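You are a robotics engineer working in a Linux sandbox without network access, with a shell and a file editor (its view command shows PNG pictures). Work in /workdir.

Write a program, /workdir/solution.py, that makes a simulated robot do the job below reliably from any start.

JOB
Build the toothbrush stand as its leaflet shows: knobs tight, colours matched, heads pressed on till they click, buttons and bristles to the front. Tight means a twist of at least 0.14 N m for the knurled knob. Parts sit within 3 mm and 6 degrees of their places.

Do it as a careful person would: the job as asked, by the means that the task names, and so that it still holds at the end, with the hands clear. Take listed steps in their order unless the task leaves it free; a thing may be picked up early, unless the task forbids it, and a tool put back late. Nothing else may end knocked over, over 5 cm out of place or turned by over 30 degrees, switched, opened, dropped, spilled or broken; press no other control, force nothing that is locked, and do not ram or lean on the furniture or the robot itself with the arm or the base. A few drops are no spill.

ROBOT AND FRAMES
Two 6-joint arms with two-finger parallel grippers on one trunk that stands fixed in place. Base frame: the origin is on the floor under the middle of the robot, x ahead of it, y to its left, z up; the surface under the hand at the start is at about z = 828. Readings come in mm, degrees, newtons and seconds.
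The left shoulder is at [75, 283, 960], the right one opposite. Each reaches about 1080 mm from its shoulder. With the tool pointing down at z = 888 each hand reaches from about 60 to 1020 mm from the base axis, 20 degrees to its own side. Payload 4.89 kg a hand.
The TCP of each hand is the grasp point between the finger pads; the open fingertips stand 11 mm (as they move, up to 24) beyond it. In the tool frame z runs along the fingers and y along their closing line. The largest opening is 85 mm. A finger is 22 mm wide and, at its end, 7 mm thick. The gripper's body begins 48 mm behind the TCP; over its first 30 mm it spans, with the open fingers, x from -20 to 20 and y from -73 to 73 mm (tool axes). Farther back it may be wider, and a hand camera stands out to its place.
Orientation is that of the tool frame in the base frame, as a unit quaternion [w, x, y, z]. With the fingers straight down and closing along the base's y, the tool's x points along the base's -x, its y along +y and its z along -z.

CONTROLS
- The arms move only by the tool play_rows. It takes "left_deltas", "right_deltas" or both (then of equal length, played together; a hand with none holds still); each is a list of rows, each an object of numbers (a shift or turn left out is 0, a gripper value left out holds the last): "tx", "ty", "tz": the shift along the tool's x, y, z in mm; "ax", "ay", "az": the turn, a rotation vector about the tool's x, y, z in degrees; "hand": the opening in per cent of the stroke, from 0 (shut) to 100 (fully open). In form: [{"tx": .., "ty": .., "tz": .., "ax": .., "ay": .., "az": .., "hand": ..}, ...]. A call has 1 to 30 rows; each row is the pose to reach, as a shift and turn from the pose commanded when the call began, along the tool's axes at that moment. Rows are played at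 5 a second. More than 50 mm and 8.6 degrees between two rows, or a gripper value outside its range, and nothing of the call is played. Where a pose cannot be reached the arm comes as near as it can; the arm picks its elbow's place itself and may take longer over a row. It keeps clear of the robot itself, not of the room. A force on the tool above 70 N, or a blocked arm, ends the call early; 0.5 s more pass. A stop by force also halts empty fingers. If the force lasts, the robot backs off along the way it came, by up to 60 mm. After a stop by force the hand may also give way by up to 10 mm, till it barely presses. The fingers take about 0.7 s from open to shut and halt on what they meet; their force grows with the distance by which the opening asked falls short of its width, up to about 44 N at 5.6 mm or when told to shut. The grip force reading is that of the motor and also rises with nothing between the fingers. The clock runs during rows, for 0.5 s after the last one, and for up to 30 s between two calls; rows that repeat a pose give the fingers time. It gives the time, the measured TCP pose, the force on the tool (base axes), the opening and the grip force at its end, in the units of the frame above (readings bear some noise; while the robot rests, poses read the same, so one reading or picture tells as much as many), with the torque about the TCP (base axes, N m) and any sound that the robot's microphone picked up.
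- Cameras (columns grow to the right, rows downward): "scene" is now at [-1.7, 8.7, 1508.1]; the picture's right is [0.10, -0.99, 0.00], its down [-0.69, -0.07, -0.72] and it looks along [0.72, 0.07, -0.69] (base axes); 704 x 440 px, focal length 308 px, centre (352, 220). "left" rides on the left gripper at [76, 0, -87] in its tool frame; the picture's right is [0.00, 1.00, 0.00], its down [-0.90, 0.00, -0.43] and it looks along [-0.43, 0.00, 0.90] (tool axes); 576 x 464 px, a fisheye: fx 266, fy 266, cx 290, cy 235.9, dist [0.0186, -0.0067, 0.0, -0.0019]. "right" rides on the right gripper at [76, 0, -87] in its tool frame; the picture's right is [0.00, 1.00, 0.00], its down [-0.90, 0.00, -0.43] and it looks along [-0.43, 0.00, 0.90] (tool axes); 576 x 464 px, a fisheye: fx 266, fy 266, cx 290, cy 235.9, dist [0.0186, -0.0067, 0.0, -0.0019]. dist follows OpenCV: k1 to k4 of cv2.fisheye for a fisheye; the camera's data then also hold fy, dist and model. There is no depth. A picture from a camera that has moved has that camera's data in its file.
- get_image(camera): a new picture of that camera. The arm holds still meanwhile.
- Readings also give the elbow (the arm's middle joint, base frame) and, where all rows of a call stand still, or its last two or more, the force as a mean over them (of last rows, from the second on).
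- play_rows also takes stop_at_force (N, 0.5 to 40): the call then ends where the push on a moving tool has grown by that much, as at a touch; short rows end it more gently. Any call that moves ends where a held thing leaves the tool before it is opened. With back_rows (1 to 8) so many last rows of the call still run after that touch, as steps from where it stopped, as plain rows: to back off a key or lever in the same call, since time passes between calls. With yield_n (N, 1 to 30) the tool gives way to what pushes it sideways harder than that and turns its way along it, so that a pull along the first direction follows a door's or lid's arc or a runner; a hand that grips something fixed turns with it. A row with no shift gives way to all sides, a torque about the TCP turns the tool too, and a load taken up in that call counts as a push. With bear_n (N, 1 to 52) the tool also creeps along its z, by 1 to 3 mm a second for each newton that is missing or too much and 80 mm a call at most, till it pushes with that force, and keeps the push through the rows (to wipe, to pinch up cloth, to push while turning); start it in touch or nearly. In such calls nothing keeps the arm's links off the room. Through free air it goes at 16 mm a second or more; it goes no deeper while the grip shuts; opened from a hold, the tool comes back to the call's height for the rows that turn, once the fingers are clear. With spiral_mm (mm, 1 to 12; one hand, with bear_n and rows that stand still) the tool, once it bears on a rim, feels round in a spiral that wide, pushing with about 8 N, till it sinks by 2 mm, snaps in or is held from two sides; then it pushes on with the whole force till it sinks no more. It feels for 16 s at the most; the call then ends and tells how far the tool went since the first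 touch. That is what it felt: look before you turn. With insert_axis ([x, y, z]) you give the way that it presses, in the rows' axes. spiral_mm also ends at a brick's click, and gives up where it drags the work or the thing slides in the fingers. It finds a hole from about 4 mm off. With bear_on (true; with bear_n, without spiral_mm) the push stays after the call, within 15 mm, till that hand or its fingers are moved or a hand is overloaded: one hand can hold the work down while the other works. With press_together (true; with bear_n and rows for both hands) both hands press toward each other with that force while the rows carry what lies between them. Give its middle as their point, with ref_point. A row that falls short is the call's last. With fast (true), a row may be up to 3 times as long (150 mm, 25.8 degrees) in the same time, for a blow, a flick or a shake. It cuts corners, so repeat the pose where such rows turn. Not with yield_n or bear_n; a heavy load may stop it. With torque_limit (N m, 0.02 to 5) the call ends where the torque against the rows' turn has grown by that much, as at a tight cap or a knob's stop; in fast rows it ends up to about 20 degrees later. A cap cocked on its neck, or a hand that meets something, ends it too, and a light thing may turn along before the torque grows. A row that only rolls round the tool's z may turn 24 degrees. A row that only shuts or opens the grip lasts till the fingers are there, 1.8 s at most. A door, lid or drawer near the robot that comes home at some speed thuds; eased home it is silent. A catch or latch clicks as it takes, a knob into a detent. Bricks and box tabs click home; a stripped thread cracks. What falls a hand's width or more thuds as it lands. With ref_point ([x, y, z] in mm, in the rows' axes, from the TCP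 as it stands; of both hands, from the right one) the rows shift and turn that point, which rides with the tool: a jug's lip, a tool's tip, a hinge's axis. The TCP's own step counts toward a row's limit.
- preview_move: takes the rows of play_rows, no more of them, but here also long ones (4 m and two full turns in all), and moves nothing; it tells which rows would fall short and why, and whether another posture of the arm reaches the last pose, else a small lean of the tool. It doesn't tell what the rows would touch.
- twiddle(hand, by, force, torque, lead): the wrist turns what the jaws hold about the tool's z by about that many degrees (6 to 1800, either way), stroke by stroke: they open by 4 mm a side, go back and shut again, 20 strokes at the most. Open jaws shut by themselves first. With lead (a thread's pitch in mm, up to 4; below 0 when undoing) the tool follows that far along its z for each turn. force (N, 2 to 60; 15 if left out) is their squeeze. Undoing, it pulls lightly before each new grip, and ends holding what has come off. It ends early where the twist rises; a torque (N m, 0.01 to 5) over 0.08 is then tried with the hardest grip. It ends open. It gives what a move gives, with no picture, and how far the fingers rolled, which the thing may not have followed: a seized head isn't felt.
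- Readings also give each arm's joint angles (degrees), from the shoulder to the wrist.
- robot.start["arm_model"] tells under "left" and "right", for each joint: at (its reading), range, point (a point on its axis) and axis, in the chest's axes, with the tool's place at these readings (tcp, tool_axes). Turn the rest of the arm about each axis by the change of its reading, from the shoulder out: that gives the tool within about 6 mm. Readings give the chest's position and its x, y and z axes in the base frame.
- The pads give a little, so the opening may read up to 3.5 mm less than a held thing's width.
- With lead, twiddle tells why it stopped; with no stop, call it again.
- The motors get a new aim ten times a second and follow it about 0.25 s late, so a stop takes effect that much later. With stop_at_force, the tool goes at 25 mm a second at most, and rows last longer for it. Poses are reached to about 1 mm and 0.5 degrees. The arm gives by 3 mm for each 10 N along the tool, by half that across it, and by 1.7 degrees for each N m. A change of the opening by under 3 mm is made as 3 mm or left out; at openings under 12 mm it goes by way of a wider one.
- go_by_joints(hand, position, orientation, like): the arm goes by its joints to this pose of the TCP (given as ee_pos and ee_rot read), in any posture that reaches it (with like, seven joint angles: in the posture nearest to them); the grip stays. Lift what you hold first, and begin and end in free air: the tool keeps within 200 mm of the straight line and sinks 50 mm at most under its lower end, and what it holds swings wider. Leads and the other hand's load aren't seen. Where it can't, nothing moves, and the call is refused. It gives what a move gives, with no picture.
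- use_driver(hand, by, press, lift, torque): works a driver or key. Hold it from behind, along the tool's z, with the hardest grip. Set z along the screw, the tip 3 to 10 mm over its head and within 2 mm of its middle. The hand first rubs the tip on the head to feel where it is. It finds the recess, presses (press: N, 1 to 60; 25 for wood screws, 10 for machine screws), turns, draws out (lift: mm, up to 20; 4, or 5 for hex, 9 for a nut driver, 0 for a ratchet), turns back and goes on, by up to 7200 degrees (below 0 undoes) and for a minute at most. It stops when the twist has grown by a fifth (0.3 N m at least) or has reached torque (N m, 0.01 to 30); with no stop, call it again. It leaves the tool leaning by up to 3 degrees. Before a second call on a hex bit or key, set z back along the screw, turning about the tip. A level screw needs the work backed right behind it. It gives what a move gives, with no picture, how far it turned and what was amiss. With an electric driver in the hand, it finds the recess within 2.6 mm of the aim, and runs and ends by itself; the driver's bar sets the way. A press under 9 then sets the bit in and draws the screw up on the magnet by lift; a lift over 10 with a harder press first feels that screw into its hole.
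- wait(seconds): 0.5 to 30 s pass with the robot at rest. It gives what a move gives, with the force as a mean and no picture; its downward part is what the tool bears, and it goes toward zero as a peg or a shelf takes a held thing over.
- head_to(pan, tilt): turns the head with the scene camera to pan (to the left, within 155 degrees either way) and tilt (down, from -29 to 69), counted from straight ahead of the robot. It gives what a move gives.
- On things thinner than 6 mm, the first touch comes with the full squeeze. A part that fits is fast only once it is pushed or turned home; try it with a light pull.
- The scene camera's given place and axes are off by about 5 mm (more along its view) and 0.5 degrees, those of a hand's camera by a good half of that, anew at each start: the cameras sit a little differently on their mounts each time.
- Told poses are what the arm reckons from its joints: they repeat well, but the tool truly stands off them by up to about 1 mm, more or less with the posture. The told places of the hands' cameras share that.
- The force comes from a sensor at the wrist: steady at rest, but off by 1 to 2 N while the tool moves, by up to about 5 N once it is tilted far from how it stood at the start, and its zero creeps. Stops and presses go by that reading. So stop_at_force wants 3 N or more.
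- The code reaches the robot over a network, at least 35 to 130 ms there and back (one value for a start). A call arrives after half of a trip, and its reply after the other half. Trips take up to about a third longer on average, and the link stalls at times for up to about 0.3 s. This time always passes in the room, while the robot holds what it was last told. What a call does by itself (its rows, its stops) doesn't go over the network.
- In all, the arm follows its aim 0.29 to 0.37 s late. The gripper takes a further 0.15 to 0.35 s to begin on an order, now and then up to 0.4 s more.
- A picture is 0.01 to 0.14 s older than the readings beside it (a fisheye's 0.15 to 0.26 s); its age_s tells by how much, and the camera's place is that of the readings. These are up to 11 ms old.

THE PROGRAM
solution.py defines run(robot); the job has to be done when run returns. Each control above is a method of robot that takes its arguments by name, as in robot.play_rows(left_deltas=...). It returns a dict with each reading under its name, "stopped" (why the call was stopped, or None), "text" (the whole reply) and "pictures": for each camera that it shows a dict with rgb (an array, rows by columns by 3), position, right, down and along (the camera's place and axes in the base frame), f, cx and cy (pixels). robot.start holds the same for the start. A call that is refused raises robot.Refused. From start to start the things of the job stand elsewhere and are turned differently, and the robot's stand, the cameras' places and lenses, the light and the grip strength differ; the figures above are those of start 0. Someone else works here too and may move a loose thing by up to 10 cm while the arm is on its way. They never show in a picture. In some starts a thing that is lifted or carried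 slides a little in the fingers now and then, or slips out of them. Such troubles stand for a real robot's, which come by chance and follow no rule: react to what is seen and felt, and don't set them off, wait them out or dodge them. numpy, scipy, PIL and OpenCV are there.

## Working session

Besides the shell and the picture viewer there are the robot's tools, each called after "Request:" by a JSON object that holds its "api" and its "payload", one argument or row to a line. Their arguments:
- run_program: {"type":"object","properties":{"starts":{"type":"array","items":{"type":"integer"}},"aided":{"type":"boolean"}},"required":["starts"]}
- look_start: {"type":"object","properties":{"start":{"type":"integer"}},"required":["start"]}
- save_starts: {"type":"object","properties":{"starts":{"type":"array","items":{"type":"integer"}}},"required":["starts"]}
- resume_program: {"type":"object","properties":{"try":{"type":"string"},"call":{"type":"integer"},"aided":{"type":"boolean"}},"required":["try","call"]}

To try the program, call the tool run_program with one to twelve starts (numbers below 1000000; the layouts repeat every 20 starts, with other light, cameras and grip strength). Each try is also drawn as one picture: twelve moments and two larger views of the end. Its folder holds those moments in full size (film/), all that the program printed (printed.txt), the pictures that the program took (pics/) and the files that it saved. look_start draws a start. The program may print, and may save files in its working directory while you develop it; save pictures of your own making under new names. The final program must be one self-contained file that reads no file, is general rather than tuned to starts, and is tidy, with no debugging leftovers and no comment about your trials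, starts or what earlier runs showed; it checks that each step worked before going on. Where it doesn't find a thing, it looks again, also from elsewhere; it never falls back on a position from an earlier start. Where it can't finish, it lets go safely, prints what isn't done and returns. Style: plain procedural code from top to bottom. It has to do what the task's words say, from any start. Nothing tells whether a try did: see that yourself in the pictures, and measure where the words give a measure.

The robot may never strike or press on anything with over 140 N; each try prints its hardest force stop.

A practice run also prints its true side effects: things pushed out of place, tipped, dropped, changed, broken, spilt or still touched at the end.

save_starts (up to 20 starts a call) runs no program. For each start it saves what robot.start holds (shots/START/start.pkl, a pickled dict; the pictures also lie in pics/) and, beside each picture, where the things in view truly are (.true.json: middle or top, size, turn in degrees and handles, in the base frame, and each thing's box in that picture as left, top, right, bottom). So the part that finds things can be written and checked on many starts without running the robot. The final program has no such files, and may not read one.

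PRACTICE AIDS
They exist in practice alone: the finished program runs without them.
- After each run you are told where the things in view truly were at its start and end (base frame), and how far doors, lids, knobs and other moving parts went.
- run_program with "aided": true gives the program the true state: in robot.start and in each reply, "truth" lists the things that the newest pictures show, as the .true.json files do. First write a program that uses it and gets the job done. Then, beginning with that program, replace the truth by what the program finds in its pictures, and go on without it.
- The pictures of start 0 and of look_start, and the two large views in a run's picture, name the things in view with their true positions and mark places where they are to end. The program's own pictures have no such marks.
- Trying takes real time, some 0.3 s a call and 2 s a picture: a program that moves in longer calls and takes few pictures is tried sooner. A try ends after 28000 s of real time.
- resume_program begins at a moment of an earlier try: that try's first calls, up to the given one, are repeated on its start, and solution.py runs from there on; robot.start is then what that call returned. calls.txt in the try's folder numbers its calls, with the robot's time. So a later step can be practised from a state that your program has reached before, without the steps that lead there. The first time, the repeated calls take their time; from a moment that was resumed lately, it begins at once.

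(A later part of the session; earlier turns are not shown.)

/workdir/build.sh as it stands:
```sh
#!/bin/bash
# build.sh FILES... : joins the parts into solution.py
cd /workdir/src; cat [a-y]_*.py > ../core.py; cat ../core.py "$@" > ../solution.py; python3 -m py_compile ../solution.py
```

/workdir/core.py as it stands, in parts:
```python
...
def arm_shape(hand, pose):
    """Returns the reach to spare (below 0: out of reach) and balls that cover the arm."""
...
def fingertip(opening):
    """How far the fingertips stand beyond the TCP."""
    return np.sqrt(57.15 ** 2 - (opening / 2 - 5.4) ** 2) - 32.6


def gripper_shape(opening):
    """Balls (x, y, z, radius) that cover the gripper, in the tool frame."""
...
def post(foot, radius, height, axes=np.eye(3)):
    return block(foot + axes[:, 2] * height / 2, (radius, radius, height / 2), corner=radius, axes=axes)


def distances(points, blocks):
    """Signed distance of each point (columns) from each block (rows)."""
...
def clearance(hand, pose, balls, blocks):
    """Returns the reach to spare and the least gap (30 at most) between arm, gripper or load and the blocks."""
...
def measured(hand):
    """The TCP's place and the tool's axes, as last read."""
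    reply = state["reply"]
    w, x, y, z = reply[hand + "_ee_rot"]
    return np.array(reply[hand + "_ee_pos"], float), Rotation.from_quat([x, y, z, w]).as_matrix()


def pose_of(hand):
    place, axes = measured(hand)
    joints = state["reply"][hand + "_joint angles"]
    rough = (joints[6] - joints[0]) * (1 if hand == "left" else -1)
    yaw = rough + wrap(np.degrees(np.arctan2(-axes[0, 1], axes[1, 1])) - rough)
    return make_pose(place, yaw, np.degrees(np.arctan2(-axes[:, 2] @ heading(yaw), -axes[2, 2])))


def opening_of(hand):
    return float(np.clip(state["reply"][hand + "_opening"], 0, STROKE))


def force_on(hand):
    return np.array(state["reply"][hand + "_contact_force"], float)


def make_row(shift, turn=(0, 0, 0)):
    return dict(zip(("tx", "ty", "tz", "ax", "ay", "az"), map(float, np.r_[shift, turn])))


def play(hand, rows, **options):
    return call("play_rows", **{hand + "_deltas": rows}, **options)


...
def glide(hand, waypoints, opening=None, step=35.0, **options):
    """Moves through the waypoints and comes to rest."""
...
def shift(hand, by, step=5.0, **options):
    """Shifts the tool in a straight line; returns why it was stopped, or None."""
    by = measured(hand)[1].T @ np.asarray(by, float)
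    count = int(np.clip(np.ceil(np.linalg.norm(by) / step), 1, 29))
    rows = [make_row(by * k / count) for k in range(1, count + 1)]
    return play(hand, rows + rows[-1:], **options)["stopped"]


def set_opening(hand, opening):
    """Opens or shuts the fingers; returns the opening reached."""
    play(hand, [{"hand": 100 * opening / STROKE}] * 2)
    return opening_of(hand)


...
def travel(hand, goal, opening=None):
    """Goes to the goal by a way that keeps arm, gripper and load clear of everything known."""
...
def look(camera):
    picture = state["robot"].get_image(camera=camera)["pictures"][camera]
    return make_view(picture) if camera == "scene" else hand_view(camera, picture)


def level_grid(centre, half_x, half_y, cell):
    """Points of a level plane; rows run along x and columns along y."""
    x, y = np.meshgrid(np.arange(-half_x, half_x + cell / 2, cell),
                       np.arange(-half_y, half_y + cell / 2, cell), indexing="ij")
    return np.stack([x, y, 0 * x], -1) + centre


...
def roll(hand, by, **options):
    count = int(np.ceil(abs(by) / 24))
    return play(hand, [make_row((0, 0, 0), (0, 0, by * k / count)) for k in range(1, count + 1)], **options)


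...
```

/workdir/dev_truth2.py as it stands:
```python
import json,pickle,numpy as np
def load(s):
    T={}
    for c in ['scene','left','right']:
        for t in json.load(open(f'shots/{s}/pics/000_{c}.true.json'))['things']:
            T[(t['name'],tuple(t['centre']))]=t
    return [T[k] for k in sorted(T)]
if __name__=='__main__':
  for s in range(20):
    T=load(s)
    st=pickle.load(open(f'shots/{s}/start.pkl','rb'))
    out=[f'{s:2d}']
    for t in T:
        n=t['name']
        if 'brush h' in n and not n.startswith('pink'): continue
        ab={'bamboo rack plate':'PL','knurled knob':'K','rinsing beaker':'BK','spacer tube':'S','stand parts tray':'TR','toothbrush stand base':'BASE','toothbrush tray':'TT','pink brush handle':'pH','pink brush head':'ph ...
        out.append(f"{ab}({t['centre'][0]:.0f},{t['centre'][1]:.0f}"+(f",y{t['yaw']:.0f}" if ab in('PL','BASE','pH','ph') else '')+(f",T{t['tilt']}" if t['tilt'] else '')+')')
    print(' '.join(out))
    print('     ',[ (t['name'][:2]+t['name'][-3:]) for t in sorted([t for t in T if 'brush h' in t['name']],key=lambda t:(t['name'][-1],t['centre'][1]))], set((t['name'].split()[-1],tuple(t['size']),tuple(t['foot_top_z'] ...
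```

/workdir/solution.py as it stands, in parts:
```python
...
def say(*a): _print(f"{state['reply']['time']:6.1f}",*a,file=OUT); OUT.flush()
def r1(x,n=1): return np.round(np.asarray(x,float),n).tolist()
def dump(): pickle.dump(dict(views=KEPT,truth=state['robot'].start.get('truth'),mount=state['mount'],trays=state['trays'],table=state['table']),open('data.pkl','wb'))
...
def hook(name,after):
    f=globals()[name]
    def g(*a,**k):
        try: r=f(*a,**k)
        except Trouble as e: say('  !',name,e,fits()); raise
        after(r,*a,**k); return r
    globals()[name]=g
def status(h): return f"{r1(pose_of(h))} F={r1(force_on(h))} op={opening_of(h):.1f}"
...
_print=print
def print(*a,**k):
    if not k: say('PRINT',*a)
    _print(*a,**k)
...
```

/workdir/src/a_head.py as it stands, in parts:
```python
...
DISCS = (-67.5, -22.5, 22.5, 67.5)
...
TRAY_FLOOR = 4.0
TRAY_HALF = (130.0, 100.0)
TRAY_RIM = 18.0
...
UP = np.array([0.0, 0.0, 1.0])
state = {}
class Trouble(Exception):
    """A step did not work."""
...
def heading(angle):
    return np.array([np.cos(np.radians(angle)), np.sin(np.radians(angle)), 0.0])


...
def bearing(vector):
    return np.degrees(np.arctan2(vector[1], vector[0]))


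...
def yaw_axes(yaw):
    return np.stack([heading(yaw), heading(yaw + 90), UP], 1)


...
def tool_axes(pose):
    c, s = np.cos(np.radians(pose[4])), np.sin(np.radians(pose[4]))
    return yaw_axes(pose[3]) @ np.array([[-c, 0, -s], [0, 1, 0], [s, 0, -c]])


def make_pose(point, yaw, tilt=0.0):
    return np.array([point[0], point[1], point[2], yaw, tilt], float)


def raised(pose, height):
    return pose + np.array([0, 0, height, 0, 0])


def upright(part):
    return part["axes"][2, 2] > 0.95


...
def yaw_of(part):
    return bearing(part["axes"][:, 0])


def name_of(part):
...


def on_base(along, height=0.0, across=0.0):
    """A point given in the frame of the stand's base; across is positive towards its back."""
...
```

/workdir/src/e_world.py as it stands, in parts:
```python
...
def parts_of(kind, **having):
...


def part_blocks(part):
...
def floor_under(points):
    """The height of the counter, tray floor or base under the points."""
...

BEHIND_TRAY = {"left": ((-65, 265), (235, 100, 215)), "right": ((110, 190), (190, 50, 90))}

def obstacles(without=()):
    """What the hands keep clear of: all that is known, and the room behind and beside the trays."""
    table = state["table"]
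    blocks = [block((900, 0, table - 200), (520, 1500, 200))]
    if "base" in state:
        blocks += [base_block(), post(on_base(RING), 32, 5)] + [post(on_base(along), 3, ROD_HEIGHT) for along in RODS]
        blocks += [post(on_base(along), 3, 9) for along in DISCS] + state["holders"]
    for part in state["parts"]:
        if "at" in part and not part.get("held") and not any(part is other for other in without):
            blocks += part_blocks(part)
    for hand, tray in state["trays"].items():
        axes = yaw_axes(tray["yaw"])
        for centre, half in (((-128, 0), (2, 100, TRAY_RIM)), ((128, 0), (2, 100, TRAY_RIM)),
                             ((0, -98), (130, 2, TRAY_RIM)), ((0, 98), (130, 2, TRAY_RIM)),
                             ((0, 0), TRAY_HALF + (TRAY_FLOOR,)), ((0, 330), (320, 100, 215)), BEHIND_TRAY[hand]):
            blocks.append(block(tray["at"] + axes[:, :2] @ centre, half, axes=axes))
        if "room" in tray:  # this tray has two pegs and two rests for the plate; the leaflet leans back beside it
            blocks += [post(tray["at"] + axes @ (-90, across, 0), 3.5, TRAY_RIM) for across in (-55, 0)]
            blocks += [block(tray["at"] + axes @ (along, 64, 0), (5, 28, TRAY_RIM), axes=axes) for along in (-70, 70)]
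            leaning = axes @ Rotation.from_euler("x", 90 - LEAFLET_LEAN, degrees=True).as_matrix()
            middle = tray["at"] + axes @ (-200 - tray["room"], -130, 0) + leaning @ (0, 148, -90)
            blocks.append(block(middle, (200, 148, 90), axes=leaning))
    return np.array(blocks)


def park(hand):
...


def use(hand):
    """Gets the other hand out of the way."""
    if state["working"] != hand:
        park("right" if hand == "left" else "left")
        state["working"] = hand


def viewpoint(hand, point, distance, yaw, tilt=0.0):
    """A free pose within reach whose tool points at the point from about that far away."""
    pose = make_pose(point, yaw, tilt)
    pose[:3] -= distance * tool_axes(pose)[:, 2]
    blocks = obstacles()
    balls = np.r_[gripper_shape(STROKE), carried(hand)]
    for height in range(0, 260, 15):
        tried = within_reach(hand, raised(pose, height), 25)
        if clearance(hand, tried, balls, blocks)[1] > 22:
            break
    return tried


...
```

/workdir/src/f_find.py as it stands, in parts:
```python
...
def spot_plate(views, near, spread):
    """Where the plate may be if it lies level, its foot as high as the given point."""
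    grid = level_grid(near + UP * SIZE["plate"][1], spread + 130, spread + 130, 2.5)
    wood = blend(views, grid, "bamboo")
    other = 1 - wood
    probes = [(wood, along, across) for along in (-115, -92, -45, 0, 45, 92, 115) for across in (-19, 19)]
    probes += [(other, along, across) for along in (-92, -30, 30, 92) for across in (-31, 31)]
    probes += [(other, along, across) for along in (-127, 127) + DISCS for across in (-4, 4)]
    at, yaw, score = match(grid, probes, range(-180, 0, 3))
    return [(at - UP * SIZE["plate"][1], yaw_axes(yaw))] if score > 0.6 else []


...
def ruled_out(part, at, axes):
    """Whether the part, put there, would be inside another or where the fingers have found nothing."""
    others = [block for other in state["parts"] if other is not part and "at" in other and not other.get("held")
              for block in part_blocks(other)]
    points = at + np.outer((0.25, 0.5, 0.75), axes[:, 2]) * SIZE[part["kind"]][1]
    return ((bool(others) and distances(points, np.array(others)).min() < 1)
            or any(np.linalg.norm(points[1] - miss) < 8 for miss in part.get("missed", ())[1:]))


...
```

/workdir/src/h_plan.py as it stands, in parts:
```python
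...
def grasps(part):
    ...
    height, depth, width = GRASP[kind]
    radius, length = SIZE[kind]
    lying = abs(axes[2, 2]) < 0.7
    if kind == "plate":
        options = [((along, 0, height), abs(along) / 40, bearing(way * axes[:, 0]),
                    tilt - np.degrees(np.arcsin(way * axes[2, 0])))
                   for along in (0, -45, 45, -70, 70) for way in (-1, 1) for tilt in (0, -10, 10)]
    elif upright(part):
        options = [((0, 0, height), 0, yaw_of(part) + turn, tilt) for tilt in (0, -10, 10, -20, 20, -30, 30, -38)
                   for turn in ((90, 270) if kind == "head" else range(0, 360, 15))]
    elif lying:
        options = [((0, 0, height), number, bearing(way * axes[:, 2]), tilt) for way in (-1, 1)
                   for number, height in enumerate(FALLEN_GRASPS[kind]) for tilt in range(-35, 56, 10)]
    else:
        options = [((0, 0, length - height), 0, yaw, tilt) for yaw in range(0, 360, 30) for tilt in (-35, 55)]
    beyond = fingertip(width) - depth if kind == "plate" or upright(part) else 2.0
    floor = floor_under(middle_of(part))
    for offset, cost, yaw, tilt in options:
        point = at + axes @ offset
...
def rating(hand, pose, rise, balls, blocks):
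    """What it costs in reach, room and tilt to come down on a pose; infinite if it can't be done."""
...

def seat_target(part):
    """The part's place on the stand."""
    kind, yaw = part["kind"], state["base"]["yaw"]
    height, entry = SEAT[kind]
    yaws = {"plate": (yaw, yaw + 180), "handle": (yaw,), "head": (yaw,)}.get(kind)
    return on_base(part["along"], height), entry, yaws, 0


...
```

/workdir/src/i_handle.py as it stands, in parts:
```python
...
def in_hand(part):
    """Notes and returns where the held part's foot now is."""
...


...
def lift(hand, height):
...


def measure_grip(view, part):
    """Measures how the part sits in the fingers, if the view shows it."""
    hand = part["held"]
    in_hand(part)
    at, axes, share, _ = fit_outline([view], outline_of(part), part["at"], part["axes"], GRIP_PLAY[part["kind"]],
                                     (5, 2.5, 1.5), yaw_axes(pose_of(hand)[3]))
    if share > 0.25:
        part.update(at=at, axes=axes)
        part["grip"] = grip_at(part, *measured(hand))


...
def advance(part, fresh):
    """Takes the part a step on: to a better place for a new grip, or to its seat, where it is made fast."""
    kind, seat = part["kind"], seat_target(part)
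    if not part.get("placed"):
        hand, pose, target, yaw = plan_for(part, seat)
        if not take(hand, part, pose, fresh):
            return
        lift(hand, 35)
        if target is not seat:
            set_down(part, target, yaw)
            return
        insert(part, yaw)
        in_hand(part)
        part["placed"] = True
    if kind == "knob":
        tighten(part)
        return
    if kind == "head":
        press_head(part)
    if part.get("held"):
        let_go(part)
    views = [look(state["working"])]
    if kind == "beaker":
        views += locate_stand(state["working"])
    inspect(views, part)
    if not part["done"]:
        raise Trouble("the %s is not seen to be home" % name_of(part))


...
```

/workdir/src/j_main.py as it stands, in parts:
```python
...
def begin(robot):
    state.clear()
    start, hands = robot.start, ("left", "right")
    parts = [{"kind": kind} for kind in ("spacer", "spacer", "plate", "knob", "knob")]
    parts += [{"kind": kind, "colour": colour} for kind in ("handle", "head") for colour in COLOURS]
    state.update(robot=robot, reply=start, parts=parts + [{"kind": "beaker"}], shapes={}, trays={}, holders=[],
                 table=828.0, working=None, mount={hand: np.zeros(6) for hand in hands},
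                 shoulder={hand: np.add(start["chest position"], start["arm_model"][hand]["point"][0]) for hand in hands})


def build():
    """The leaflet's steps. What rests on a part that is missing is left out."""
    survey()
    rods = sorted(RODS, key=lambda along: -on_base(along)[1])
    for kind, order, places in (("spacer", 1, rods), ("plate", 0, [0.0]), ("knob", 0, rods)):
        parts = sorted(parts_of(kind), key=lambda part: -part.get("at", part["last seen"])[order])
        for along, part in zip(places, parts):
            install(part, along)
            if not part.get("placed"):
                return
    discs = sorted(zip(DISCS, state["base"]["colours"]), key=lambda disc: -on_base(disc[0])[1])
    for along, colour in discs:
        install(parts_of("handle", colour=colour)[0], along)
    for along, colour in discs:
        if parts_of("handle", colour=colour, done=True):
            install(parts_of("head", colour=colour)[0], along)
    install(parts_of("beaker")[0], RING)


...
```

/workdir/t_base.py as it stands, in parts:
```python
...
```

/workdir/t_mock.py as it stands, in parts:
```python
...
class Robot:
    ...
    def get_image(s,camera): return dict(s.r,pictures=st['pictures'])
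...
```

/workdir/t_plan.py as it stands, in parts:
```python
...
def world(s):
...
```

View /workdir/runs/016_start26/film.png

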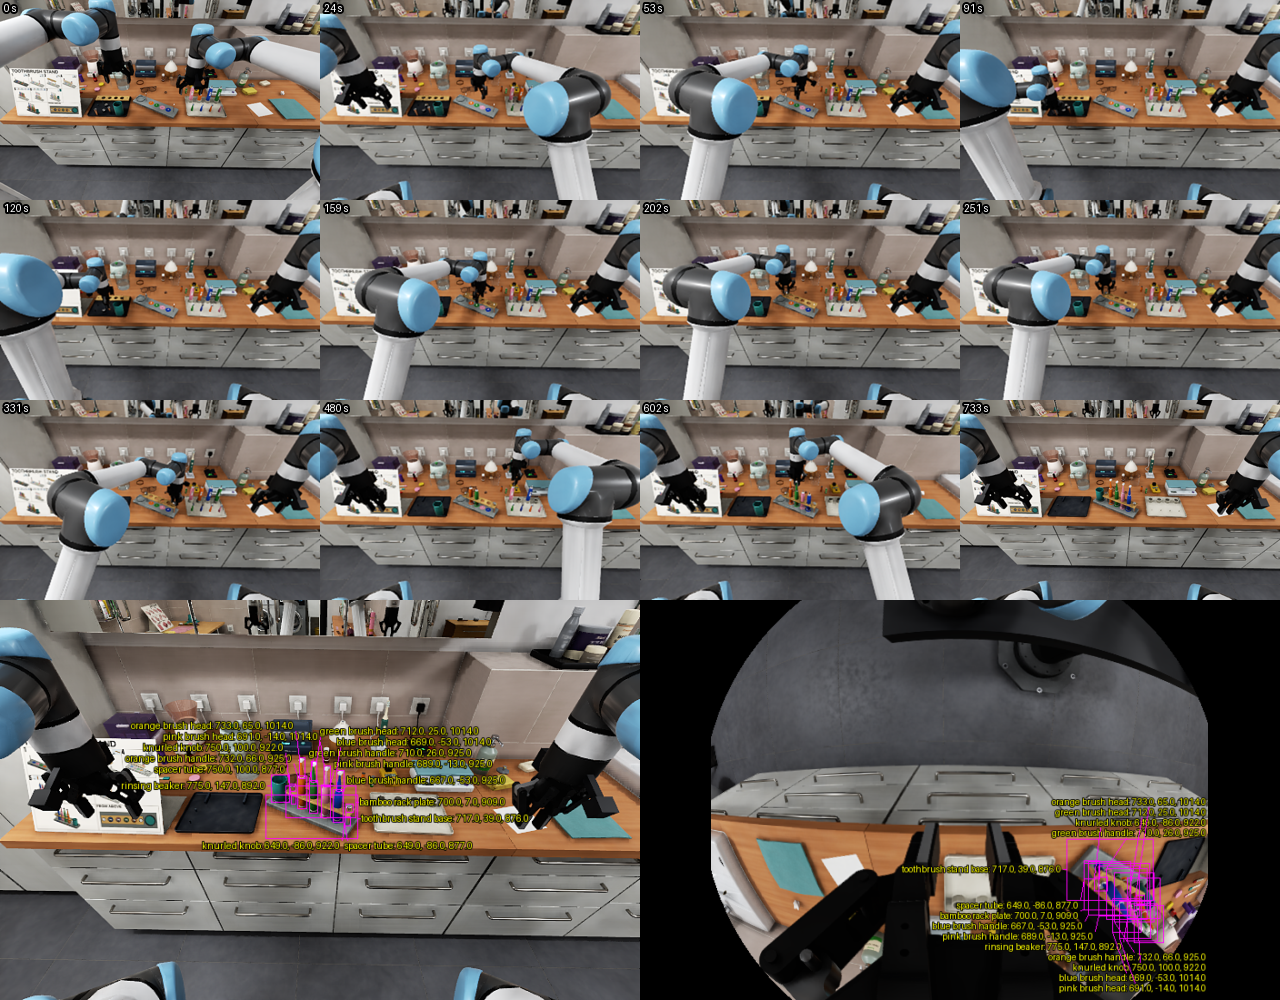

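```bash
cd /workdir && cp -r src old/src6 && python3 - <<'E'
def sub(f,a,b,n=1):
    s=open(f).read(); assert s.count(a)==n,(f,a,s.count(a)); open(f,'w').write(s.replace(a,b))
sub('src/e_world.py','''BEHIND_TRAY = {''','''def rim_through(part):
    """The yaw of the tray's rim that the part is wedged on, or None if it stands free."""
    tray = state["trays"]["left"]
    beyond = np.abs((part["at"] - tray["at"]) @ yaw_axes(tray["yaw"]))[:2] - TRAY_HALF
    if part["kind"] == "spacer" and upright(part) and -6.5 < beyond.max() < 3:
        return tray["yaw"] + 90 * (beyond[0] > beyond[1])
    return None


def other(hand):
    return "right" if hand == "left" else "left"


BEHIND_TRAY = {''')
sub('src/e_world.py','''        park("right" if hand == "left" else "left")''','''        park(other(hand))''')
sub('src/e_world.py','''not any(part is other for other in without)''','''not any(part is left_out for left_out in without)''')
sub('src/f_find.py','''    others = [block for other in state["parts"] if other is not part and "at" in other and not other.get("held")
              for block in part_blocks(other)]''','''    others = [shape for known in state["parts"] if known is not part and "at" in known and not known.get("held")
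              for shape in part_blocks(known)]''')
sub('src/f_find.py','''    other = 1 - wood
''','''    bare = 1 - wood
''')
sub('src/f_find.py','[(other, along, across)','[(bare, along, across)',2)
sub('src/h_plan.py','''        options = [((0, 0, height), 0, yaw_of(part) + turn, tilt) for tilt in (0, -10, 10, -20, 20, -30, 30, -38)
                   for turn in ((90, 270) if kind == "head" else range(0, 360, 15))]
''','''        row = yaw_of(part) if kind == "head" else rim_through(part)  # the fingers have to close along this
        yaws = yaw_of(part) + np.arange(0, 360, 15) if row is None else (row - 90, row + 90)
        options = [((0, 0, height), 0, yaw, tilt) for tilt in (0, -10, 10, -20, 20, -30, 30, -38) for yaw in yaws]
''')
sub('src/h_plan.py','''def seat_target(part):''','''def pressing_pose(hand, point):
    """Where the hand's shut fingers can hold the tray down, near a point that the other hand works at."""
    blocks = np.r_[obstacles(), [post(point, 35, 80), post(point + UP * 80, 100, 400)]]
    spots = level_grid(point, 140, 140, 10.0).reshape(-1, 3)
    spots[:, 2] = floor_under(spots)
    spots = spots[(spots[:, 2] == state["table"] + TRAY_FLOOR) & (distances(spots + UP * 16, blocks).min(0) > 12)]
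    for spot in sorted(spots, key=lambda spot: np.linalg.norm(spot - point)):
        outward = bearing(spot - state["shoulder"][hand])
        for tilt, turn in itertools.product((0, -15, -30, -40), (0, -20, 20)):
            pose = make_pose(spot + UP * (4 - 11 * np.sin(np.radians(tilt))), outward + turn, tilt)
            pose[:3] -= fingertip(0) * tool_axes(pose)[:, 2]
            if rating(hand, pose, 40, gripper_shape(0), blocks) < np.inf:
                return pose
    raise Trouble("there is no way to hold the tray down")


def seat_target(part):''')
E
./build.sh dev.txt; cat > t_x.py <<'E'
import numpy as np,core as C,time
import t_plan
for s in range(20):
    t_plan.world(s); print(s,[C.rim_through(p) for p in C.parts_of('spacer')],end='; ')
t_plan.world(13)
A=[p for p in C.parts_of('spacer') if C.rim_through(p) is not None][0]
B=[p for p in C.parts_of('spacer') if p is not A][0]; B['at']=C.on_base(106); A['held']='left'
t=time.time(); p=C.pressing_pose('right',A['at']); print(); print(A['at'],np.round(p,1),time.time()-t, C.arm_shape('right',p)[0])
tip=p[:3]+C.fingertip(0)*C.tool_axes(p)[:,2]; T=C.state['trays']['left']; print(np.round((tip-T['at'])@C.yaw_axes(T['yaw'])), C.state['base'])
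E
python3 t_x.py
```

```text
0 [None, None]; 1 [None, None]; 2 [None, None]; 3 [None, None]; 4 [None, None]; 5 [None, None]; 6 [None, None]; 7 [None, None]; 8 [None, None]; 9 [None, None]; 10 [None, None]; 11 [None, None]; 12 [None, None]; 13 [np.float64(-90.0), None]; 14 [None, None]; 15 [None, None]; 16 [None, None]; 17 [None, None]; 18 [None, None]; 19 [None, None]; Traceback (most recent call last):
  File "/workdir/t_x.py", line 8, in <module>
    t=time.time(); p=C.pressing_pose('right',A['at']); print(); print(A['at'],np.round(p,1),time.time()-t, C.arm_shape('right',p)[0])
                     ~~~~~~~~~~~~~~~^^^^^^^^^^^^^^^^^
  File "/workdir/core.py", line 1325, in pressing_pose
    raise Trouble("there is no way to hold the tray down")
core.Trouble: there is no way to hold the tray down
```

```bash
cd /workdir && cat > t_x.py <<'E'
import numpy as np,core as C,time,itertools
import t_plan
t_plan.world(13)
A=[p for p in C.parts_of('spacer') if C.rim_through(p) is not None][0]
B=[p for p in C.parts_of('spacer') if p is not A][0]; B['at']=C.on_base(106); A['held']='left'
T=C.state['trays']['left']; print(C.state['base'],A['at'])
point=A['at']; UP=C.UP
blocks = np.r_[C.obstacles(), [C.post(point, 35, 80), C.post(point + UP * 80, 100, 400)]]
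for tx,ty in ((-30,-82),(-10,-82),(10,-82),(30,-82),(-10,-98),(-30,-98)):
    spot=T['at']+C.yaw_axes(T['yaw'])@(tx,ty,4 if ty>-90 else 18); out=C.bearing(spot-C.state['shoulder']['right']); res=[]
    for tilt,turn in list(itertools.product((-30,-40,-45,-50,-55),(0,-20,20)))+list(itertools.product((40,50,60,70),(150,-150,165,-165))):
        pose=C.make_pose(spot+UP*(4+11*abs(np.sin(np.radians(tilt)))),out+turn,tilt); pose[:3]-=C.fingertip(0)*C.tool_axes(pose)[:,2]
        sp,gap=C.clearance('right',pose,C.gripper_shape(0),blocks)
        if sp>-25 and gap>-10: res.append((tilt,turn,round(sp),round(gap)))
    print(tx,ty,round(out),res)
E
python3 t_x.py
```

```text
{'at': array([735.48876695, 156.91230581, 850.5       ]), 'yaw': -86.0, 'colours': ['blue', 'pink', 'green', 'orange']} [632.  546.  832.5]
-30 -82 57 [(-50, 0, 7, -9), (-50, 20, -2, -1), (-55, 0, 13, -3), (-55, 20, 3, -5), (60, -165, 11, -3)]
-10 -82 57 [(-40, 0, 2, -8), (-40, 20, -5, -5), (-45, 0, 14, -3), (-45, 20, 6, -10), (-50, 0, 24, -3), (-50, -20, 9, -4), (-55, 0, 30, -3), (-55, -20, 15, -4), (60, 150, -1, -5), (60, 165, -25, -4)]
10 -82 56 [(-30, 0, -11, -9), (-40, 0, 19, -8), (-40, -20, 8, -9), (-45, 0, 31, -7), (-45, -20, 18, -4), (-50, 0, 40, -5), (-50, -20, 26, -4), (-55, 0, 47, -4), (-55, -20, 31, -4), (50, 150, 11, -4), (50, 165, -19, -4), (60, 150, 16, -4)]
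30 -82 55 [(-30, -20, -4, -5), (-40, 0, 36, -9), (-40, -20, 24, -4), (-45, 0, 48, -5), (-45, -20, 35, -4), (-50, 0, 57, -4), (-50, -20, 43, -4), (-55, 0, 64, -4), (-55, -20, 48, -4), (40, 150, 12, -6), (40, 165, -15, -4), (50, 150, 27, -4), (50, 165, -20, -4), (60, 150, 27, -4)]
-10 -98 57 [(-40, 0, 11, -7), (-40, 20, 3, -4), (-45, 0, 23, -2), (-45, 20, 14, -4), (-50, 0, 33, 2), (-50, -20, 18, -7), (-50, 20, 24, -7), (-55, 0, 40, 5), (-55, -20, 24, -2), (-55, 20, 30, -9), (50, -150, 11, -5), (50, 165, -19, -10), (50, -165, 28, -3), (60, 150, 9, -1), (60, -165, 25, -4)]
-30 -98 58 [(-50, 0, 16, -8), (-50, 20, 6, -7), (-55, 0, 22, -4), (-55, -20, 7, -8), (-55, 20, 13, -2), (60, -150, 2, -2), (60, 165, -25, -7), (60, -165, 21, 2)]
```

```bash
cd /workdir && sed -i 's/itertools.product((0, -15, -30, -40), (0, -20, 20))/itertools.product((0, -20, -35, -43, -50), (0, -15, 15))/' src/h_plan.py && ./build.sh dev.txt && cat > t_x.py <<'E'
import numpy as np,core as C,time
import t_plan
for knobs in (True,):
    t_plan.world(13)
    A=[p for p in C.parts_of('spacer') if C.rim_through(p) is not None][0]
    B=[p for p in C.parts_of('spacer') if p is not A][0]; B['at']=C.on_base(106); A['held']='left'
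    t=time.time(); p=C.pressing_pose('right',A['at']); print(A['at'],np.round(p,1),time.time()-t, C.arm_shape('right',p)[0])
    tip=p[:3]+C.fingertip(0)*C.tool_axes(p)[:,2]; T=C.state['trays']['left']; print(np.round((tip-T['at'])@C.yaw_axes(T['yaw'])))
E
python3 t_x.py
```

```text
[632.  546.  832.5] [647.7 424.1 860.   39.9 -50. ] 0.33565521240234375 35.361811591510445
[ 24. -68.  16.]
```

```bash
cd /workdir && python3 - <<'E'
def sub(f,a,b,n=1):
    s=open(f).read(); assert s.count(a)==n,(f,a,s.count(a)); open(f,'w').write(s.replace(a,b))
sub('src/h_plan.py','''    blocks = np.r_[obstacles(), [post(point, 35, 80), post(point + UP * 80, 100, 400)]]
''','''    blocks = obstacles()
''')
sub('src/h_plan.py','''"""Where the hand's shut fingers can hold the tray down, near a point that the other hand works at."""''','''"""Where the hand's shut fingers can hold the tray down, as near the point as may be."""''')
sub('src/e_world.py','''        blocks += [post(on_base(along), 3, 9) for along in DISCS] + state["holders"]
''','''        blocks += [post(on_base(along), 3, 9) for along in DISCS] + state["holders"] + state["busy"]
''')
sub('src/j_main.py','''shapes={}, trays={}, holders=[],
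''','''shapes={}, trays={}, holders=[], busy=[],
''')
sub('src/i_handle.py','''def measure_grip(view, part):''','''def bear(hand, force):
    """Moves the hand up or down till the upward force on it is about that."""
    shift(hand, UP * np.clip(0.3 * (force_on(hand)[2] - force), -8, 8))


def work_loose(part):
    """Pulls and rocks a held part off the tray's rim, while the other hand holds the tray down."""
    hand, helper, foot = part["held"], other(part["held"]), in_hand(part)
    across = measured(hand)[1].T @ heading(rim_through(part) + 90)
    rows = [make_row((0, 0, 0), 14 * np.sin(np.pi * k / 7) * across) for k in range(1, 15)]
    state["busy"] = [post(foot, 35, 80), post(foot + UP * 80, 100, 400)]
    try:
        pose = pressing_pose(helper, foot)
        travel(helper, raised(pose, 40), 0)
        glide(helper, [raised(pose, 8), raised(pose, -10)], stop_at_force=None)
        for _ in range(5):
            bear(helper, 48)
        for _ in range(25):
            bear(hand, -20)
            if in_hand(part)[2] > foot[2] + TRAY_RIM and force_on(hand)[2] > -2:
                return
            play(hand, rows, ref_point=list(map(float, part["grip"][0])))
        raise Trouble("the %s is stuck" % name_of(part))
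    finally:
        lift(helper, 60)
        park(helper)
        state["busy"] = []


def measure_grip(view, part):'''.replace(", stop_at_force=None",""))
sub('src/i_handle.py','''        lift(hand, 35)
''','''        if rim_through(part) is not None:
            work_loose(part)
        lift(hand, 35)
''')
sub('src/j_main.py','''        parts = sorted(parts_of(kind), key=lambda part: -part.get("at", part["last seen"])[order])
''','''        parts = [part for part in parts_of(kind) if not part["lost"]]
        parts.sort(key=lambda part: (rim_through(part) is not None, -part["at"][order]))
        parts += parts_of(kind, lost=True)
''')
E
grep -n "holders" t_*.py devlib.py | head; cat > src/z_jam.py <<'E'

def _rep(r,h,f):
    q=look(h) if h=='left' else None
    s=[(t['name'][:6],list(map(int,t['centre'])),t['yaw'],t['tilt']) for t in (state.get('LT') or []) if 'spacer' in t['name'] and t['centre'][1]>500 or 'tray' in t['name']] if q else ''
    say('  bear',h,status('left'),state['reply']['left_ft_torque'],'|',status('right'),s)
hook('bear',_rep)
_inst2=install
def install(part,along):
    if part['kind']!='spacer': raise Trouble('enough')
    _inst2(part,along)
_wl=work_loose
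def work_loose(part):
    try: _wl(part)
    except Trouble as e:
        say('gave up',e); dump(); raise SystemExit
E
./build.sh dev.txt z_jam.py
```

```text
t_base.py:5:    C.state.clear(); C.state.update(reply=st,shapes={},table=828.,mount={h:np.zeros(6) for h in('left','right')},level={},holders=[],
t_mock.py:7:t_plan.world(s); W=copy.deepcopy({k:core.state[k] for k in('base','parts','trays','holders')}); st=start(s)
t_mock.py:35:    S.state.update(base=W['base'],trays=W['trays'],holders=W['holders']); S.use('left'); pool=list(W['parts'])
t_plan.py:12:        if p['kind'] in C.HOLDERS: C.state['holders'].append(C.post(p['at'],*C.HOLDERS[p['kind']]))
```

```bash
cd /workdir && sed -i 's/level={},holders=\[\],/level={},holders=[],busy=[],/' t_base.py
```

```text
(no output)
```

Request:
{"api": "run_program", "payload": {
  "starts": [33],
  "aided": true
}}

```text
start 33: the program ran to its end; ended at 211 s after 135 calls; force stops 0; side effects: none; picture: runs/017_start33/film.png
truly, at the start (base frame, mm): toothbrush stand base middle [738.0, 121.0, 876.0], turned -86.0 degrees; spacer tube middle [647.0, 439.0, 859.0], turned 85.0 degrees; spacer tube middle [632.0, 546.0, 860.0], turned 157.0 degrees; bamboo rack plate middle [795.0, 460.0, 850.0], turned -90.0 degrees; rinsing beaker middle [690.0, 365.0, 874.0], turned -132.0 degrees; blue brush handle middle [748.0, -241.0, 907.0], turned -94.0 degrees; pink brush handle middle [756.0, -117.0, 907.0], turned -94.0 degrees; green brush handle middle [745.0, -303.0, 907.0], turned -94.0 degrees; orange brush handle middle [752.0, -179.0, 907.0], turned -94.0 degrees; knurled knob middle [675.0, 490.0, 841.0], turned -90.0 degrees; knurled knob middle [730.0, 490.0, 841.0], turned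 -90.0 degrees; blue brush head middle [656.0, -173.0, 866.0], turned -94.0 degrees; pink brush head middle [648.0, -297.0, 866.0], turned -94.0 degrees; green brush head middle [659.0, -111.0, 866.0], turned -94.0 degrees; orange brush head middle [652.0, -235.0, 866.0], turned -94.0 degrees; toothbrush tray middle [700.0, -207.0, 841.0], turned -94.0 degrees
truly, at the end (base frame, mm): toothbrush stand base middle [739.0, 121.0, 876.0], turned -86.0 degrees; spacer tube middle [729.0, 263.0, 877.0], turned 76.0 degrees; spacer tube middle [631.0, 544.0, 861.0], turned 158.0 degrees; bamboo rack plate middle [795.0, 461.0, 850.0], turned -90.0 degrees; rinsing beaker middle [690.0, 365.0, 874.0], turned -131.0 degrees; blue brush handle middle [748.0, -241.0, 907.0], turned -94.0 degrees; pink brush handle middle [756.0, -117.0, 907.0], turned -94.0 degrees; green brush handle middle [745.0, -303.0, 907.0], turned -94.0 degrees; orange brush handle middle [752.0, -179.0, 907.0], turned -94.0 degrees; knurled knob middle [675.0, 490.0, 841.0], turned -90.0 degrees; knurled knob middle [730.0, 491.0, 841.0], turned -90.0 degrees; blue brush head middle [656.0, -173.0, 866.0], turned -94.0 degrees; pink brush head middle [648.0, -297.0, 866.0], turned -94.0 degrees; green brush head middle [659.0, -111.0, 866.0], turned -94.0 degrees; orange brush head middle [652.0, -235.0, 866.0], turned -94.0 degrees; stand parts tray middle [730.0, 461.0, 837.0], turned -90.0 degrees
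Mishap: the robot refused: row 1 steps farther than a row can; nothing moved
Mishap: the robot refused: row 1 steps farther than a row can; nothing moved
Mishap: the robot refused: row 1 steps farther than a row can; nothing moved
Mishap: the robot refused: row 1 steps farther than a row can; nothing moved
Mishap: the robot refused: row 1 steps farther than a row can; nothing moved
Mishap: the robot refused: row 1 steps farther than a row can; nothing moved
Mishap: the robot refused: row 1 steps farther than a row can; nothing moved
Mishap: the robot refused: row 1 steps farther than a row can; nothing moved
Mishap: the robot refused: row 1 steps farther than a row can; nothing moved
Mishap: the robot refused: row 1 steps farther than a row can; nothing moved
Mishap: the robot refused: row 1 steps farther than a row can; nothing moved
Mishap: the robot refused: row 1 steps farther than a row can; nothing moved
Stopped: the robot refused: row 1 steps farther than a row can; nothing moved
Stopped: the robot refused: row 1 steps farther than a row can; nothing moved
Not done: spacer, plate, knob, knob, blue handle, pink handle, green handle, orange handle, blue head, pink head, green head, orange head, beaker
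```

```bash
cd /workdir; sed -n '/INSTALL spacer 106/,$p' runs/017_start33/out.txt | cut -c1-260 | head -50; grep -n "" runs/017_start33/calls.txt | sed -n '60,95p' | cut -c1-200
```

```text
 111.6 INSTALL spacer 106.0 cpu 7
 111.6  plan ('left', [631.0, 548.0, 875.0, -2.0, 0.0], 0, [743.0, 51.0, 850.0], 0)
 115.3  find spacer True [631.8, 545.5, 831.6] err [-0.2, -0.5, -0.9] yaw 113.0 lean 0.0/0 0.96(46) v27
 115.3  find beaker True [690.5, 363.9, 831.6] err [0.5, -1.1, 0.1] yaw 42.0 lean 0.0/0 0.82(76) v27
 120.5  took True [631.9, 545.3, 878.9, -1.9, 0.2] F=[0.6, 0.9, 0.3] op=15.8
 130.4   bear right [631.9, 545.2, 878.8, -1.9, 0.1] F=[1.8, 1.3, -0.4] op=15.8 [0.04, -0.04, -0.01] | [647.6, 423.6, 855.8, 39.8, -51.4] F=[-1.5, -4.3, 25.2] op=0.0 
 131.9   bear right [631.9, 545.1, 878.8, -1.9, 0.1] F=[2.5, 1.5, 0.0] op=15.8 [0.06, -0.01, -0.01] | [647.5, 423.5, 855.6, 39.9, -51.8] F=[-1.9, -5.6, 33.5] op=0.0 
 133.1   bear right [631.8, 545.1, 878.8, -1.9, 0.1] F=[2.9, 1.8, 0.1] op=15.8 [0.06, -0.01, -0.01] | [647.3, 423.4, 855.5, 39.8, -52.2] F=[-2.1, -6.1, 40.4] op=0.0 
 134.3   bear right [631.8, 545.1, 878.8, -1.9, 0.0] F=[3.0, 1.8, -0.1] op=15.8 [0.06, -0.02, -0.01] | [647.3, 423.4, 855.4, 39.9, -52.3] F=[-2.4, -6.4, 43.2] op=0.0 
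 135.5   bear right [631.8, 545.1, 878.8, -1.9, 0.0] F=[3.2, 2.0, 0.1] op=15.8 [0.04, -0.01, -0.01] | [647.3, 423.4, 855.4, 39.8, -52.4] F=[-2.6, -6.4, 44.3] op=0.0 
 137.1   bear left [631.8, 545.1, 878.9, -1.9, 0.0] F=[6.6, 3.2, -13.5] op=15.8 [0.12, -0.13, -0.01] | [647.3, 423.4, 855.4, 39.8, -52.4] F=[-3.3, -7.3, 44.5] op=0.0 [('spacer', [631, 545, 860], 157.0, 0), ('stand ', [730, 460, 837], -90.0, 0)]
 142.2   bear left [631.2, 546.0, 884.1, -1.9, 0.3] F=[1.5, 3.6, -14.6] op=15.8 [0.07, -0.14, -0.06] | [647.0, 424.0, 855.2, 39.9, -52.4] F=[-5.0, -5.9, 44.8] op=0.0 [('spacer', [631, 546, 861], 158.0, 0), ('stand ', [730, 461, 837], -90.0, 0)]
 147.4   bear left [631.0, 545.7, 889.5, -1.9, 0.2] F=[1.7, 3.5, -14.0] op=15.8 [-0.03, -0.08, -0.04] | [647.0, 424.0, 855.2, 39.9, -52.4] F=[-4.7, -5.5, 44.9] op=0.0 [('spacer', [631, 546, 861], 158.0, 0), ('stand ', [730, 461, 837], -90.0, 0)]
 152.7   bear left [630.9, 545.7, 894.7, -1.9, 0.1] F=[1.1, 3.6, -11.3] op=15.8 [-0.03, -0.14, -0.06] | [647.0, 424.0, 855.2, 39.9, -52.5] F=[-4.9, -5.3, 44.5] op=0.0 [('spacer', [631, 546, 861], 158.0, 0), ('stand ', [730, 461, 837], -90.0, 0)]
 157.9   bear left [631.2, 545.7, 900.3, -1.9, 0.1] F=[1.2, 3.5, -13.3] op=15.8 [0.15, -0.14, -0.1] | [647.0, 424.0, 855.2, 39.9, -52.4] F=[-4.7, -5.2, 44.7] op=0.0 [('spacer', [631, 546, 861], 158.0, 0), ('stand ', [730, 461, 837], -90.0, 0)]
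 163.0   bear left [631.4, 545.4, 906.4, -1.9, 0.2] F=[0.2, 2.6, -14.5] op=15.8 [-0.07, 0.09, 0.03] | [647.0, 424.0, 855.2, 39.9, -52.5] F=[-4.6, -5.3, 44.7] op=0.0 [('spacer', [631, 546, 861], 158.0, 1), ('stand ', [730, 461, 837], -90.0, 0)]
 166.0     > play_rows ['stopped in row 10 (left hand): the held thing left the tool; the commanded pose is now the measured one']
 167.4   bear left [633.0, 553.9, 917.7, -2.0, 0.1] F=[0.1, 0.1, -0.7] op=0.0 [-0.03, 0.01, -0.01] | [647.3, 424.1, 855.4, 39.9, -52.7] F=[-1.4, -2.1, 6.9] op=0.0 [('spacer', [631, 544, 861], 158.0, 4), ('stand ', [730, 461, 837], -90.0, 0)]
 175.1   ! call the robot refused: row 1 steps farther than a row can; nothing moved 
 175.1 PRINT Mishap: the robot refused: row 1 steps farther than a row can; nothing moved
 175.1 RECOVER [633.2, 553.9, 917.6, -2.0, 0.1] F=[0.7, -0.3, 0.0] op=0.0
 178.4   ! call the robot refused: row 1 steps farther than a row can; nothing moved 
 178.4 PRINT Mishap: the robot refused: row 1 steps farther than a row can; nothing moved
 178.4 RECOVER [633.2, 553.9, 917.6, -2.0, 0.1] F=[0.1, -0.2, -0.1] op=34.0
 181.4   ! call the robot refused: row 1 steps farther than a row can; nothing moved 
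 181.4 PRINT Mishap: the robot refused: row 1 steps farther than a row can; nothing moved
 181.4 RECOVER [633.1, 553.9, 917.6, -2.0, 0.1] F=[0.5, 0.3, -0.3] op=34.0
 184.3   ! call the robot refused: row 1 steps farther than a row can; nothing moved 
 184.3 PRINT Mishap: the robot refused: row 1 steps farther than a row can; nothing moved
 184.3 RECOVER [633.2, 553.9, 917.6, -2.0, 0.1] F=[0.3, 0.0, -0.2] op=34.0
 187.2   ! call the robot refused: row 1 steps farther than a row can; nothing moved 
 187.2 PRINT Mishap: the robot refused: row 1 steps farther than a row can; nothing moved
 187.2 RECOVER [633.1, 553.9, 917.6, -2.0, 0.1] F=[0.0, -0.2, -0.3] op=34.0
 190.1   ! call the robot refused: row 1 steps farther than a row can; nothing moved 
 190.1 PRINT Mishap: the robot refused: row 1 steps farther than a row can; nothing moved
 190.1 RECOVER [633.2, 553.9, 917.6, -2.0, 0.1] F=[0.0, 0.1, -0.2] op=34.0
 193.1   ! call the robot refused: row 1 steps farther than a row can; nothing moved 
 193.1 PRINT Mishap: the robot refused: row 1 steps farther than a row can; nothing moved
 193.1 RECOVER [633.1, 553.9, 917.6, -2.0, 0.1] F=[0.2, -0.2, -0.3] op=34.0
 196.0   ! call the robot refused: row 1 steps farther than a row can; nothing moved 
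 196.0 PRINT Mishap: the robot refused: row 1 steps farther than a row can; nothing moved
 196.0 RECOVER [633.1, 553.9, 917.6, -2.0, 0.1] F=[0.0, -0.1, -0.1] op=34.0
 198.9   ! call the robot refused: row 1 steps farther than a row can; nothing moved 
 198.9 PRINT Mishap: the robot refused: row 1 steps farther than a row can; nothing moved
 198.9 RECOVER [633.2, 553.9, 917.6, -2.0, 0.1] F=[0.0, -0.1, -0.4] op=34.0
 201.9   ! call the robot refused: row 1 steps farther than a row can; nothing moved 
 201.9 PRINT Mishap: the robot refused: row 1 steps farther than a row can; nothing moved
 201.9 RECOVER [633.1, 553.9, 917.6, -2.0, 0.1] F=[-0.1, 0.1, -0.4] op=34.0
 204.8   ! call the robot refused: row 1 steps farther than a row can; nothing moved 
 204.8 PRINT Mishap: the robot refused: row 1 steps farther than a row can; nothing moved
60:60 106.1 s play_rows
61:61 108.0 s play_rows
62:62 109.6 s play_rows
63:63 111.6 s play_rows
64:64 111.8 s get_image
65:65 115.3 s play_rows
66:66 115.5 s get_image
67:67 118.7 s play_rows
68:68 120.5 s play_rows
69:69 127.7 s play_rows
70:70 129.1 s play_rows
71:71 130.4 s play_rows
72:72 131.9 s play_rows
73:73 133.1 s play_rows
74:74 134.3 s play_rows
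75:75 135.5 s play_rows
76:76 137.1 s play_rows
77:77 137.2 s get_image
78:78 140.9 s play_rows
79:79 142.2 s play_rows
80:80 142.3 s get_image
81:81 146.0 s play_rows
82:82 147.4 s play_rows
83:83 147.6 s get_image
84:84 151.4 s play_rows
85:85 152.7 s play_rows
86:86 152.8 s get_image
87:87 156.5 s play_rows
88:88 157.9 s play_rows
89:89 158.0 s get_image
90:90 161.6 s play_rows
91:91 163.0 s play_rows
92:92 163.2 s get_image
93:93 166.0 s play_rows
94:94 167.4 s play_rows
95:95 167.5 s get_image
```

```bash
cd /workdir && cat > src/z_jam.py <<'E'

def run(robot):
    st=robot.start
    state.update(robot=robot,reply=st,parts=[],shapes={},trays={},holders=[],busy=[],table=828.,mount={h:np.zeros(6) for h in('left','right')},shoulder={'left':np.array([60,420,960.]),'right':np.array([60,-420,960.])})
    h='left'
    def rep(t):
        r=state['reply']
        q=robot.get_image(camera=h); s=[(list(map(int,t['centre'])),int(t['yaw']),t['tilt']) for t in q.get('truth',[]) if 'spacer' in t['name'] and t['centre'][1]>500 or 'tray' in t['name']]
        _print(t,r1(measured(h)[0]),r1(force_on(h),0),r[h+'_ft_torque'],opening_of(h),'R',round(force_on('right')[2]),*s)
    def rock(a,axis=(1,0,0)):
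        n=int(np.ceil(abs(a)/5)); return play(h,[make_row((0,0,0),np.array(axis)*a*k/n) for k in list(range(1,n+1))+[n]],ref_point=[0,0,40])
    p0=pose_of(h)
    def regrip():
        set_opening(h,30); glide(h,[p0]); set_opening(h,0)
    for k in range(3): shift(h,UP*6); rep('pull')
    shift(h,-UP*14); regrip(); shift(h,UP*4); rep('regrip')
    for a in (14,14,-28,-14,-14,28): rock(a); rep(f'rock {a}')
    regrip(); shift(h,UP*4); rep('regrip')
    for a in (35,-70,35): rock(a); rep(f'rock {a}')
    regrip(); shift(h,UP*4); rep('regrip')
    for a in (60,-120,60):
        roll(h,a); rep(f'spin {a}')
E
./build.sh dev.txt z_jam.py
```

```text
(no output)
```

Request:
{"api": "resume_program", "payload": {
  "try": "017_start33",
  "call": 75,
  "aided": true
}}

```text
start 33: the program ran to its end; ended at 188 s after 46 calls; force stops 0; side effects: tb tray is still touched; tb spacer1 is still touched; picture: runs/018_start33/film.png
truly, at the start (base frame, mm): toothbrush stand base middle [738.0, 121.0, 876.0], turned -86.0 degrees; spacer tube middle [647.0, 439.0, 859.0], turned 85.0 degrees; spacer tube middle [632.0, 546.0, 860.0], turned 157.0 degrees; bamboo rack plate middle [795.0, 460.0, 850.0], turned -90.0 degrees; rinsing beaker middle [690.0, 365.0, 874.0], turned -132.0 degrees; blue brush handle middle [748.0, -241.0, 907.0], turned -94.0 degrees; pink brush handle middle [756.0, -117.0, 907.0], turned -94.0 degrees; green brush handle middle [745.0, -303.0, 907.0], turned -94.0 degrees; orange brush handle middle [752.0, -179.0, 907.0], turned -94.0 degrees; knurled knob middle [675.0, 490.0, 841.0], turned -90.0 degrees; knurled knob middle [730.0, 490.0, 841.0], turned -90.0 degrees; blue brush head middle [656.0, -173.0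, 866.0], turned -94.0 degrees; pink brush head middle [648.0, -297.0, 866.0], turned -94.0 degrees; green brush head middle [659.0, -111.0, 866.0], turned -94.0 degrees; orange brush head middle [652.0, -235.0, 866.0], turned -94.0 degrees; toothbrush tray middle [700.0, -207.0, 841.0], turned -94.0 degrees
truly, at the end (base frame, mm): toothbrush stand base middle [739.0, 121.0, 876.0], turned -86.0 degrees; spacer tube middle [729.0, 263.0, 877.0], turned 76.0 degrees; spacer tube middle [630.0, 547.0, 862.0], turned 158.0 degrees; bamboo rack plate middle [794.0, 461.0, 850.0], turned -89.0 degrees; rinsing beaker middle [690.0, 365.0, 874.0], turned -131.0 degrees; blue brush handle middle [748.0, -241.0, 907.0], turned -94.0 degrees; pink brush handle middle [756.0, -117.0, 907.0], turned -94.0 degrees; green brush handle middle [745.0, -303.0, 907.0], turned -94.0 degrees; orange brush handle middle [752.0, -179.0, 907.0], turned -94.0 degrees; knurled knob middle [674.0, 490.0, 841.0], turned -89.0 degrees; knurled knob middle [729.0, 491.0, 841.0], turned -89.0 degrees; blue brush head middle [656.0, -173.0, 866.0], turned -94.0 degrees; pink brush head middle [648.0, -297.0, 866.0], turned -94.0 degrees; green brush head middle [659.0, -111.0, 866.0], turned -94.0 degrees; orange brush head middle [652.0, -235.0, 866.0], turned -94.0 degrees; stand parts tray middle [729.0, 461.0, 837.0], turned -89.0 degrees
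pull [631.9, 545.2, 878.9] [7.0, 3.0, -14.0] [0.12, -0.13, -0.01] 15.8 R 44 ([631, 545, 860], 157, 0) ([730, 460, 837], -90, 0)
pull [631.1, 544.7, 881.3] [6.0, 4.0, -22.0] [0.14, -0.19, -0.01] 15.8 R 47 ([631, 545, 863], 158, 1) ([730, 460, 838], -90, 1)
pull [631.3, 544.1, 886.9] [6.0, 1.0, -26.0] [0.15, -0.2, -0.04] 15.8 R 51 ([631, 545, 868], 158, 1) ([730, 460, 842], -90, 2)
regrip [632.0, 545.3, 883.1] [1.0, 3.0, -10.0] [0.04, -0.06, -0.02] 15.8 R 45 ([631, 545, 861], 158, 0) ([730, 460, 837], -90, 0)
rock 14 [632.2, 552.4, 883.6] [-2.0, -6.0, -5.0] [1.16, -0.14, -0.04] 17.5 R 45 ([631, 549, 861], 158, 8) ([730, 460, 837], -90, 0)
rock 14 [631.3, 560.9, 884.3] [-8.0, -10.0, 7.0] [0.95, -0.26, 0.0] 20.1 R 44 ([630, 552, 860], 158, 16) ([730, 460, 837], -90, 0)
rock -28 [632.5, 550.1, 886.8] [1.0, 17.0, -1.0] [-0.93, 0.15, -0.11] 18.2 R 45 ([630, 548, 861], 158, 6) ([730, 460, 837], -90, 0)
rock -14 [632.7, 538.5, 887.1] [2.0, 10.0, 2.0] [-0.99, 0.14, -0.07] 18.2 R 45 ([631, 543, 861], 158, 7) ([730, 460, 837], -90, 0)
rock -14 [633.9, 528.0, 885.4] [7.0, 8.0, 3.0] [-1.02, 0.26, -0.16] 18.8 R 45 ([632, 538, 860], 159, 18) ([730, 460, 837], -90, 0)
rock 28 [632.6, 539.6, 887.4] [-1.0, -16.0, -0.0] [0.96, 0.02, -0.02] 18.5 R 45 ([630, 542, 862], 158, 7) ([729, 460, 837], -90, 0)
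regrip [631.5, 547.2, 878.2] [2.0, -2.0, -6.0] [-0.11, -0.11, -0.04] 15.8 R 45 ([630, 547, 862], 158, 2) ([729, 460, 837], -90, 0)
rock 35 [630.8, 564.0, 877.7] [-6.0, -22.0, 15.0] [1.31, -0.23, 0.12] 22.8 R 44 ([629, 555, 860], 159, 22) ([729, 460, 837], -90, 0)
rock -70 [631.7, 534.0, 883.6] [1.0, 27.0, 20.0] [-0.94, 0.33, -0.07] 26.1 R 44 ([630, 542, 862], 158, 10) ([729, 461, 837], -89, 0)
rock 35 [632.5, 542.6, 885.5] [2.0, -16.0, 9.0] [0.9, -0.1, 0.0] 18.5 R 44 ([630, 544, 862], 158, 4) ([729, 461, 837], -89, 0)
regrip [629.8, 546.9, 875.8] [-0.0, -5.0, -6.0] [-0.26, -0.01, -0.03] 15.8 R 45 ([630, 547, 862], 158, 2) ([729, 461, 837], -89, 0)
spin 60 [629.4, 548.1, 876.4] [-2.0, -3.0, -6.0] [-0.13, 0.11, 0.0] 15.2 R 45 ([630, 547, 862], 158, 2) ([729, 461, 837], -89, 0)
spin -120 [631.1, 548.4, 877.5] [1.0, -2.0, -2.0] [-0.13, -0.12, -0.03] 15.5 R 45 ([630, 547, 862], 158, 2) ([729, 461, 837], -89, 0)
spin 60 [630.6, 547.0, 877.7] [2.0, -6.0, -3.0] [-0.27, -0.04, 0.21] 15.8 R 44 ([630, 547, 862], 158, 2) ([729, 461, 837], -89, 0)
```

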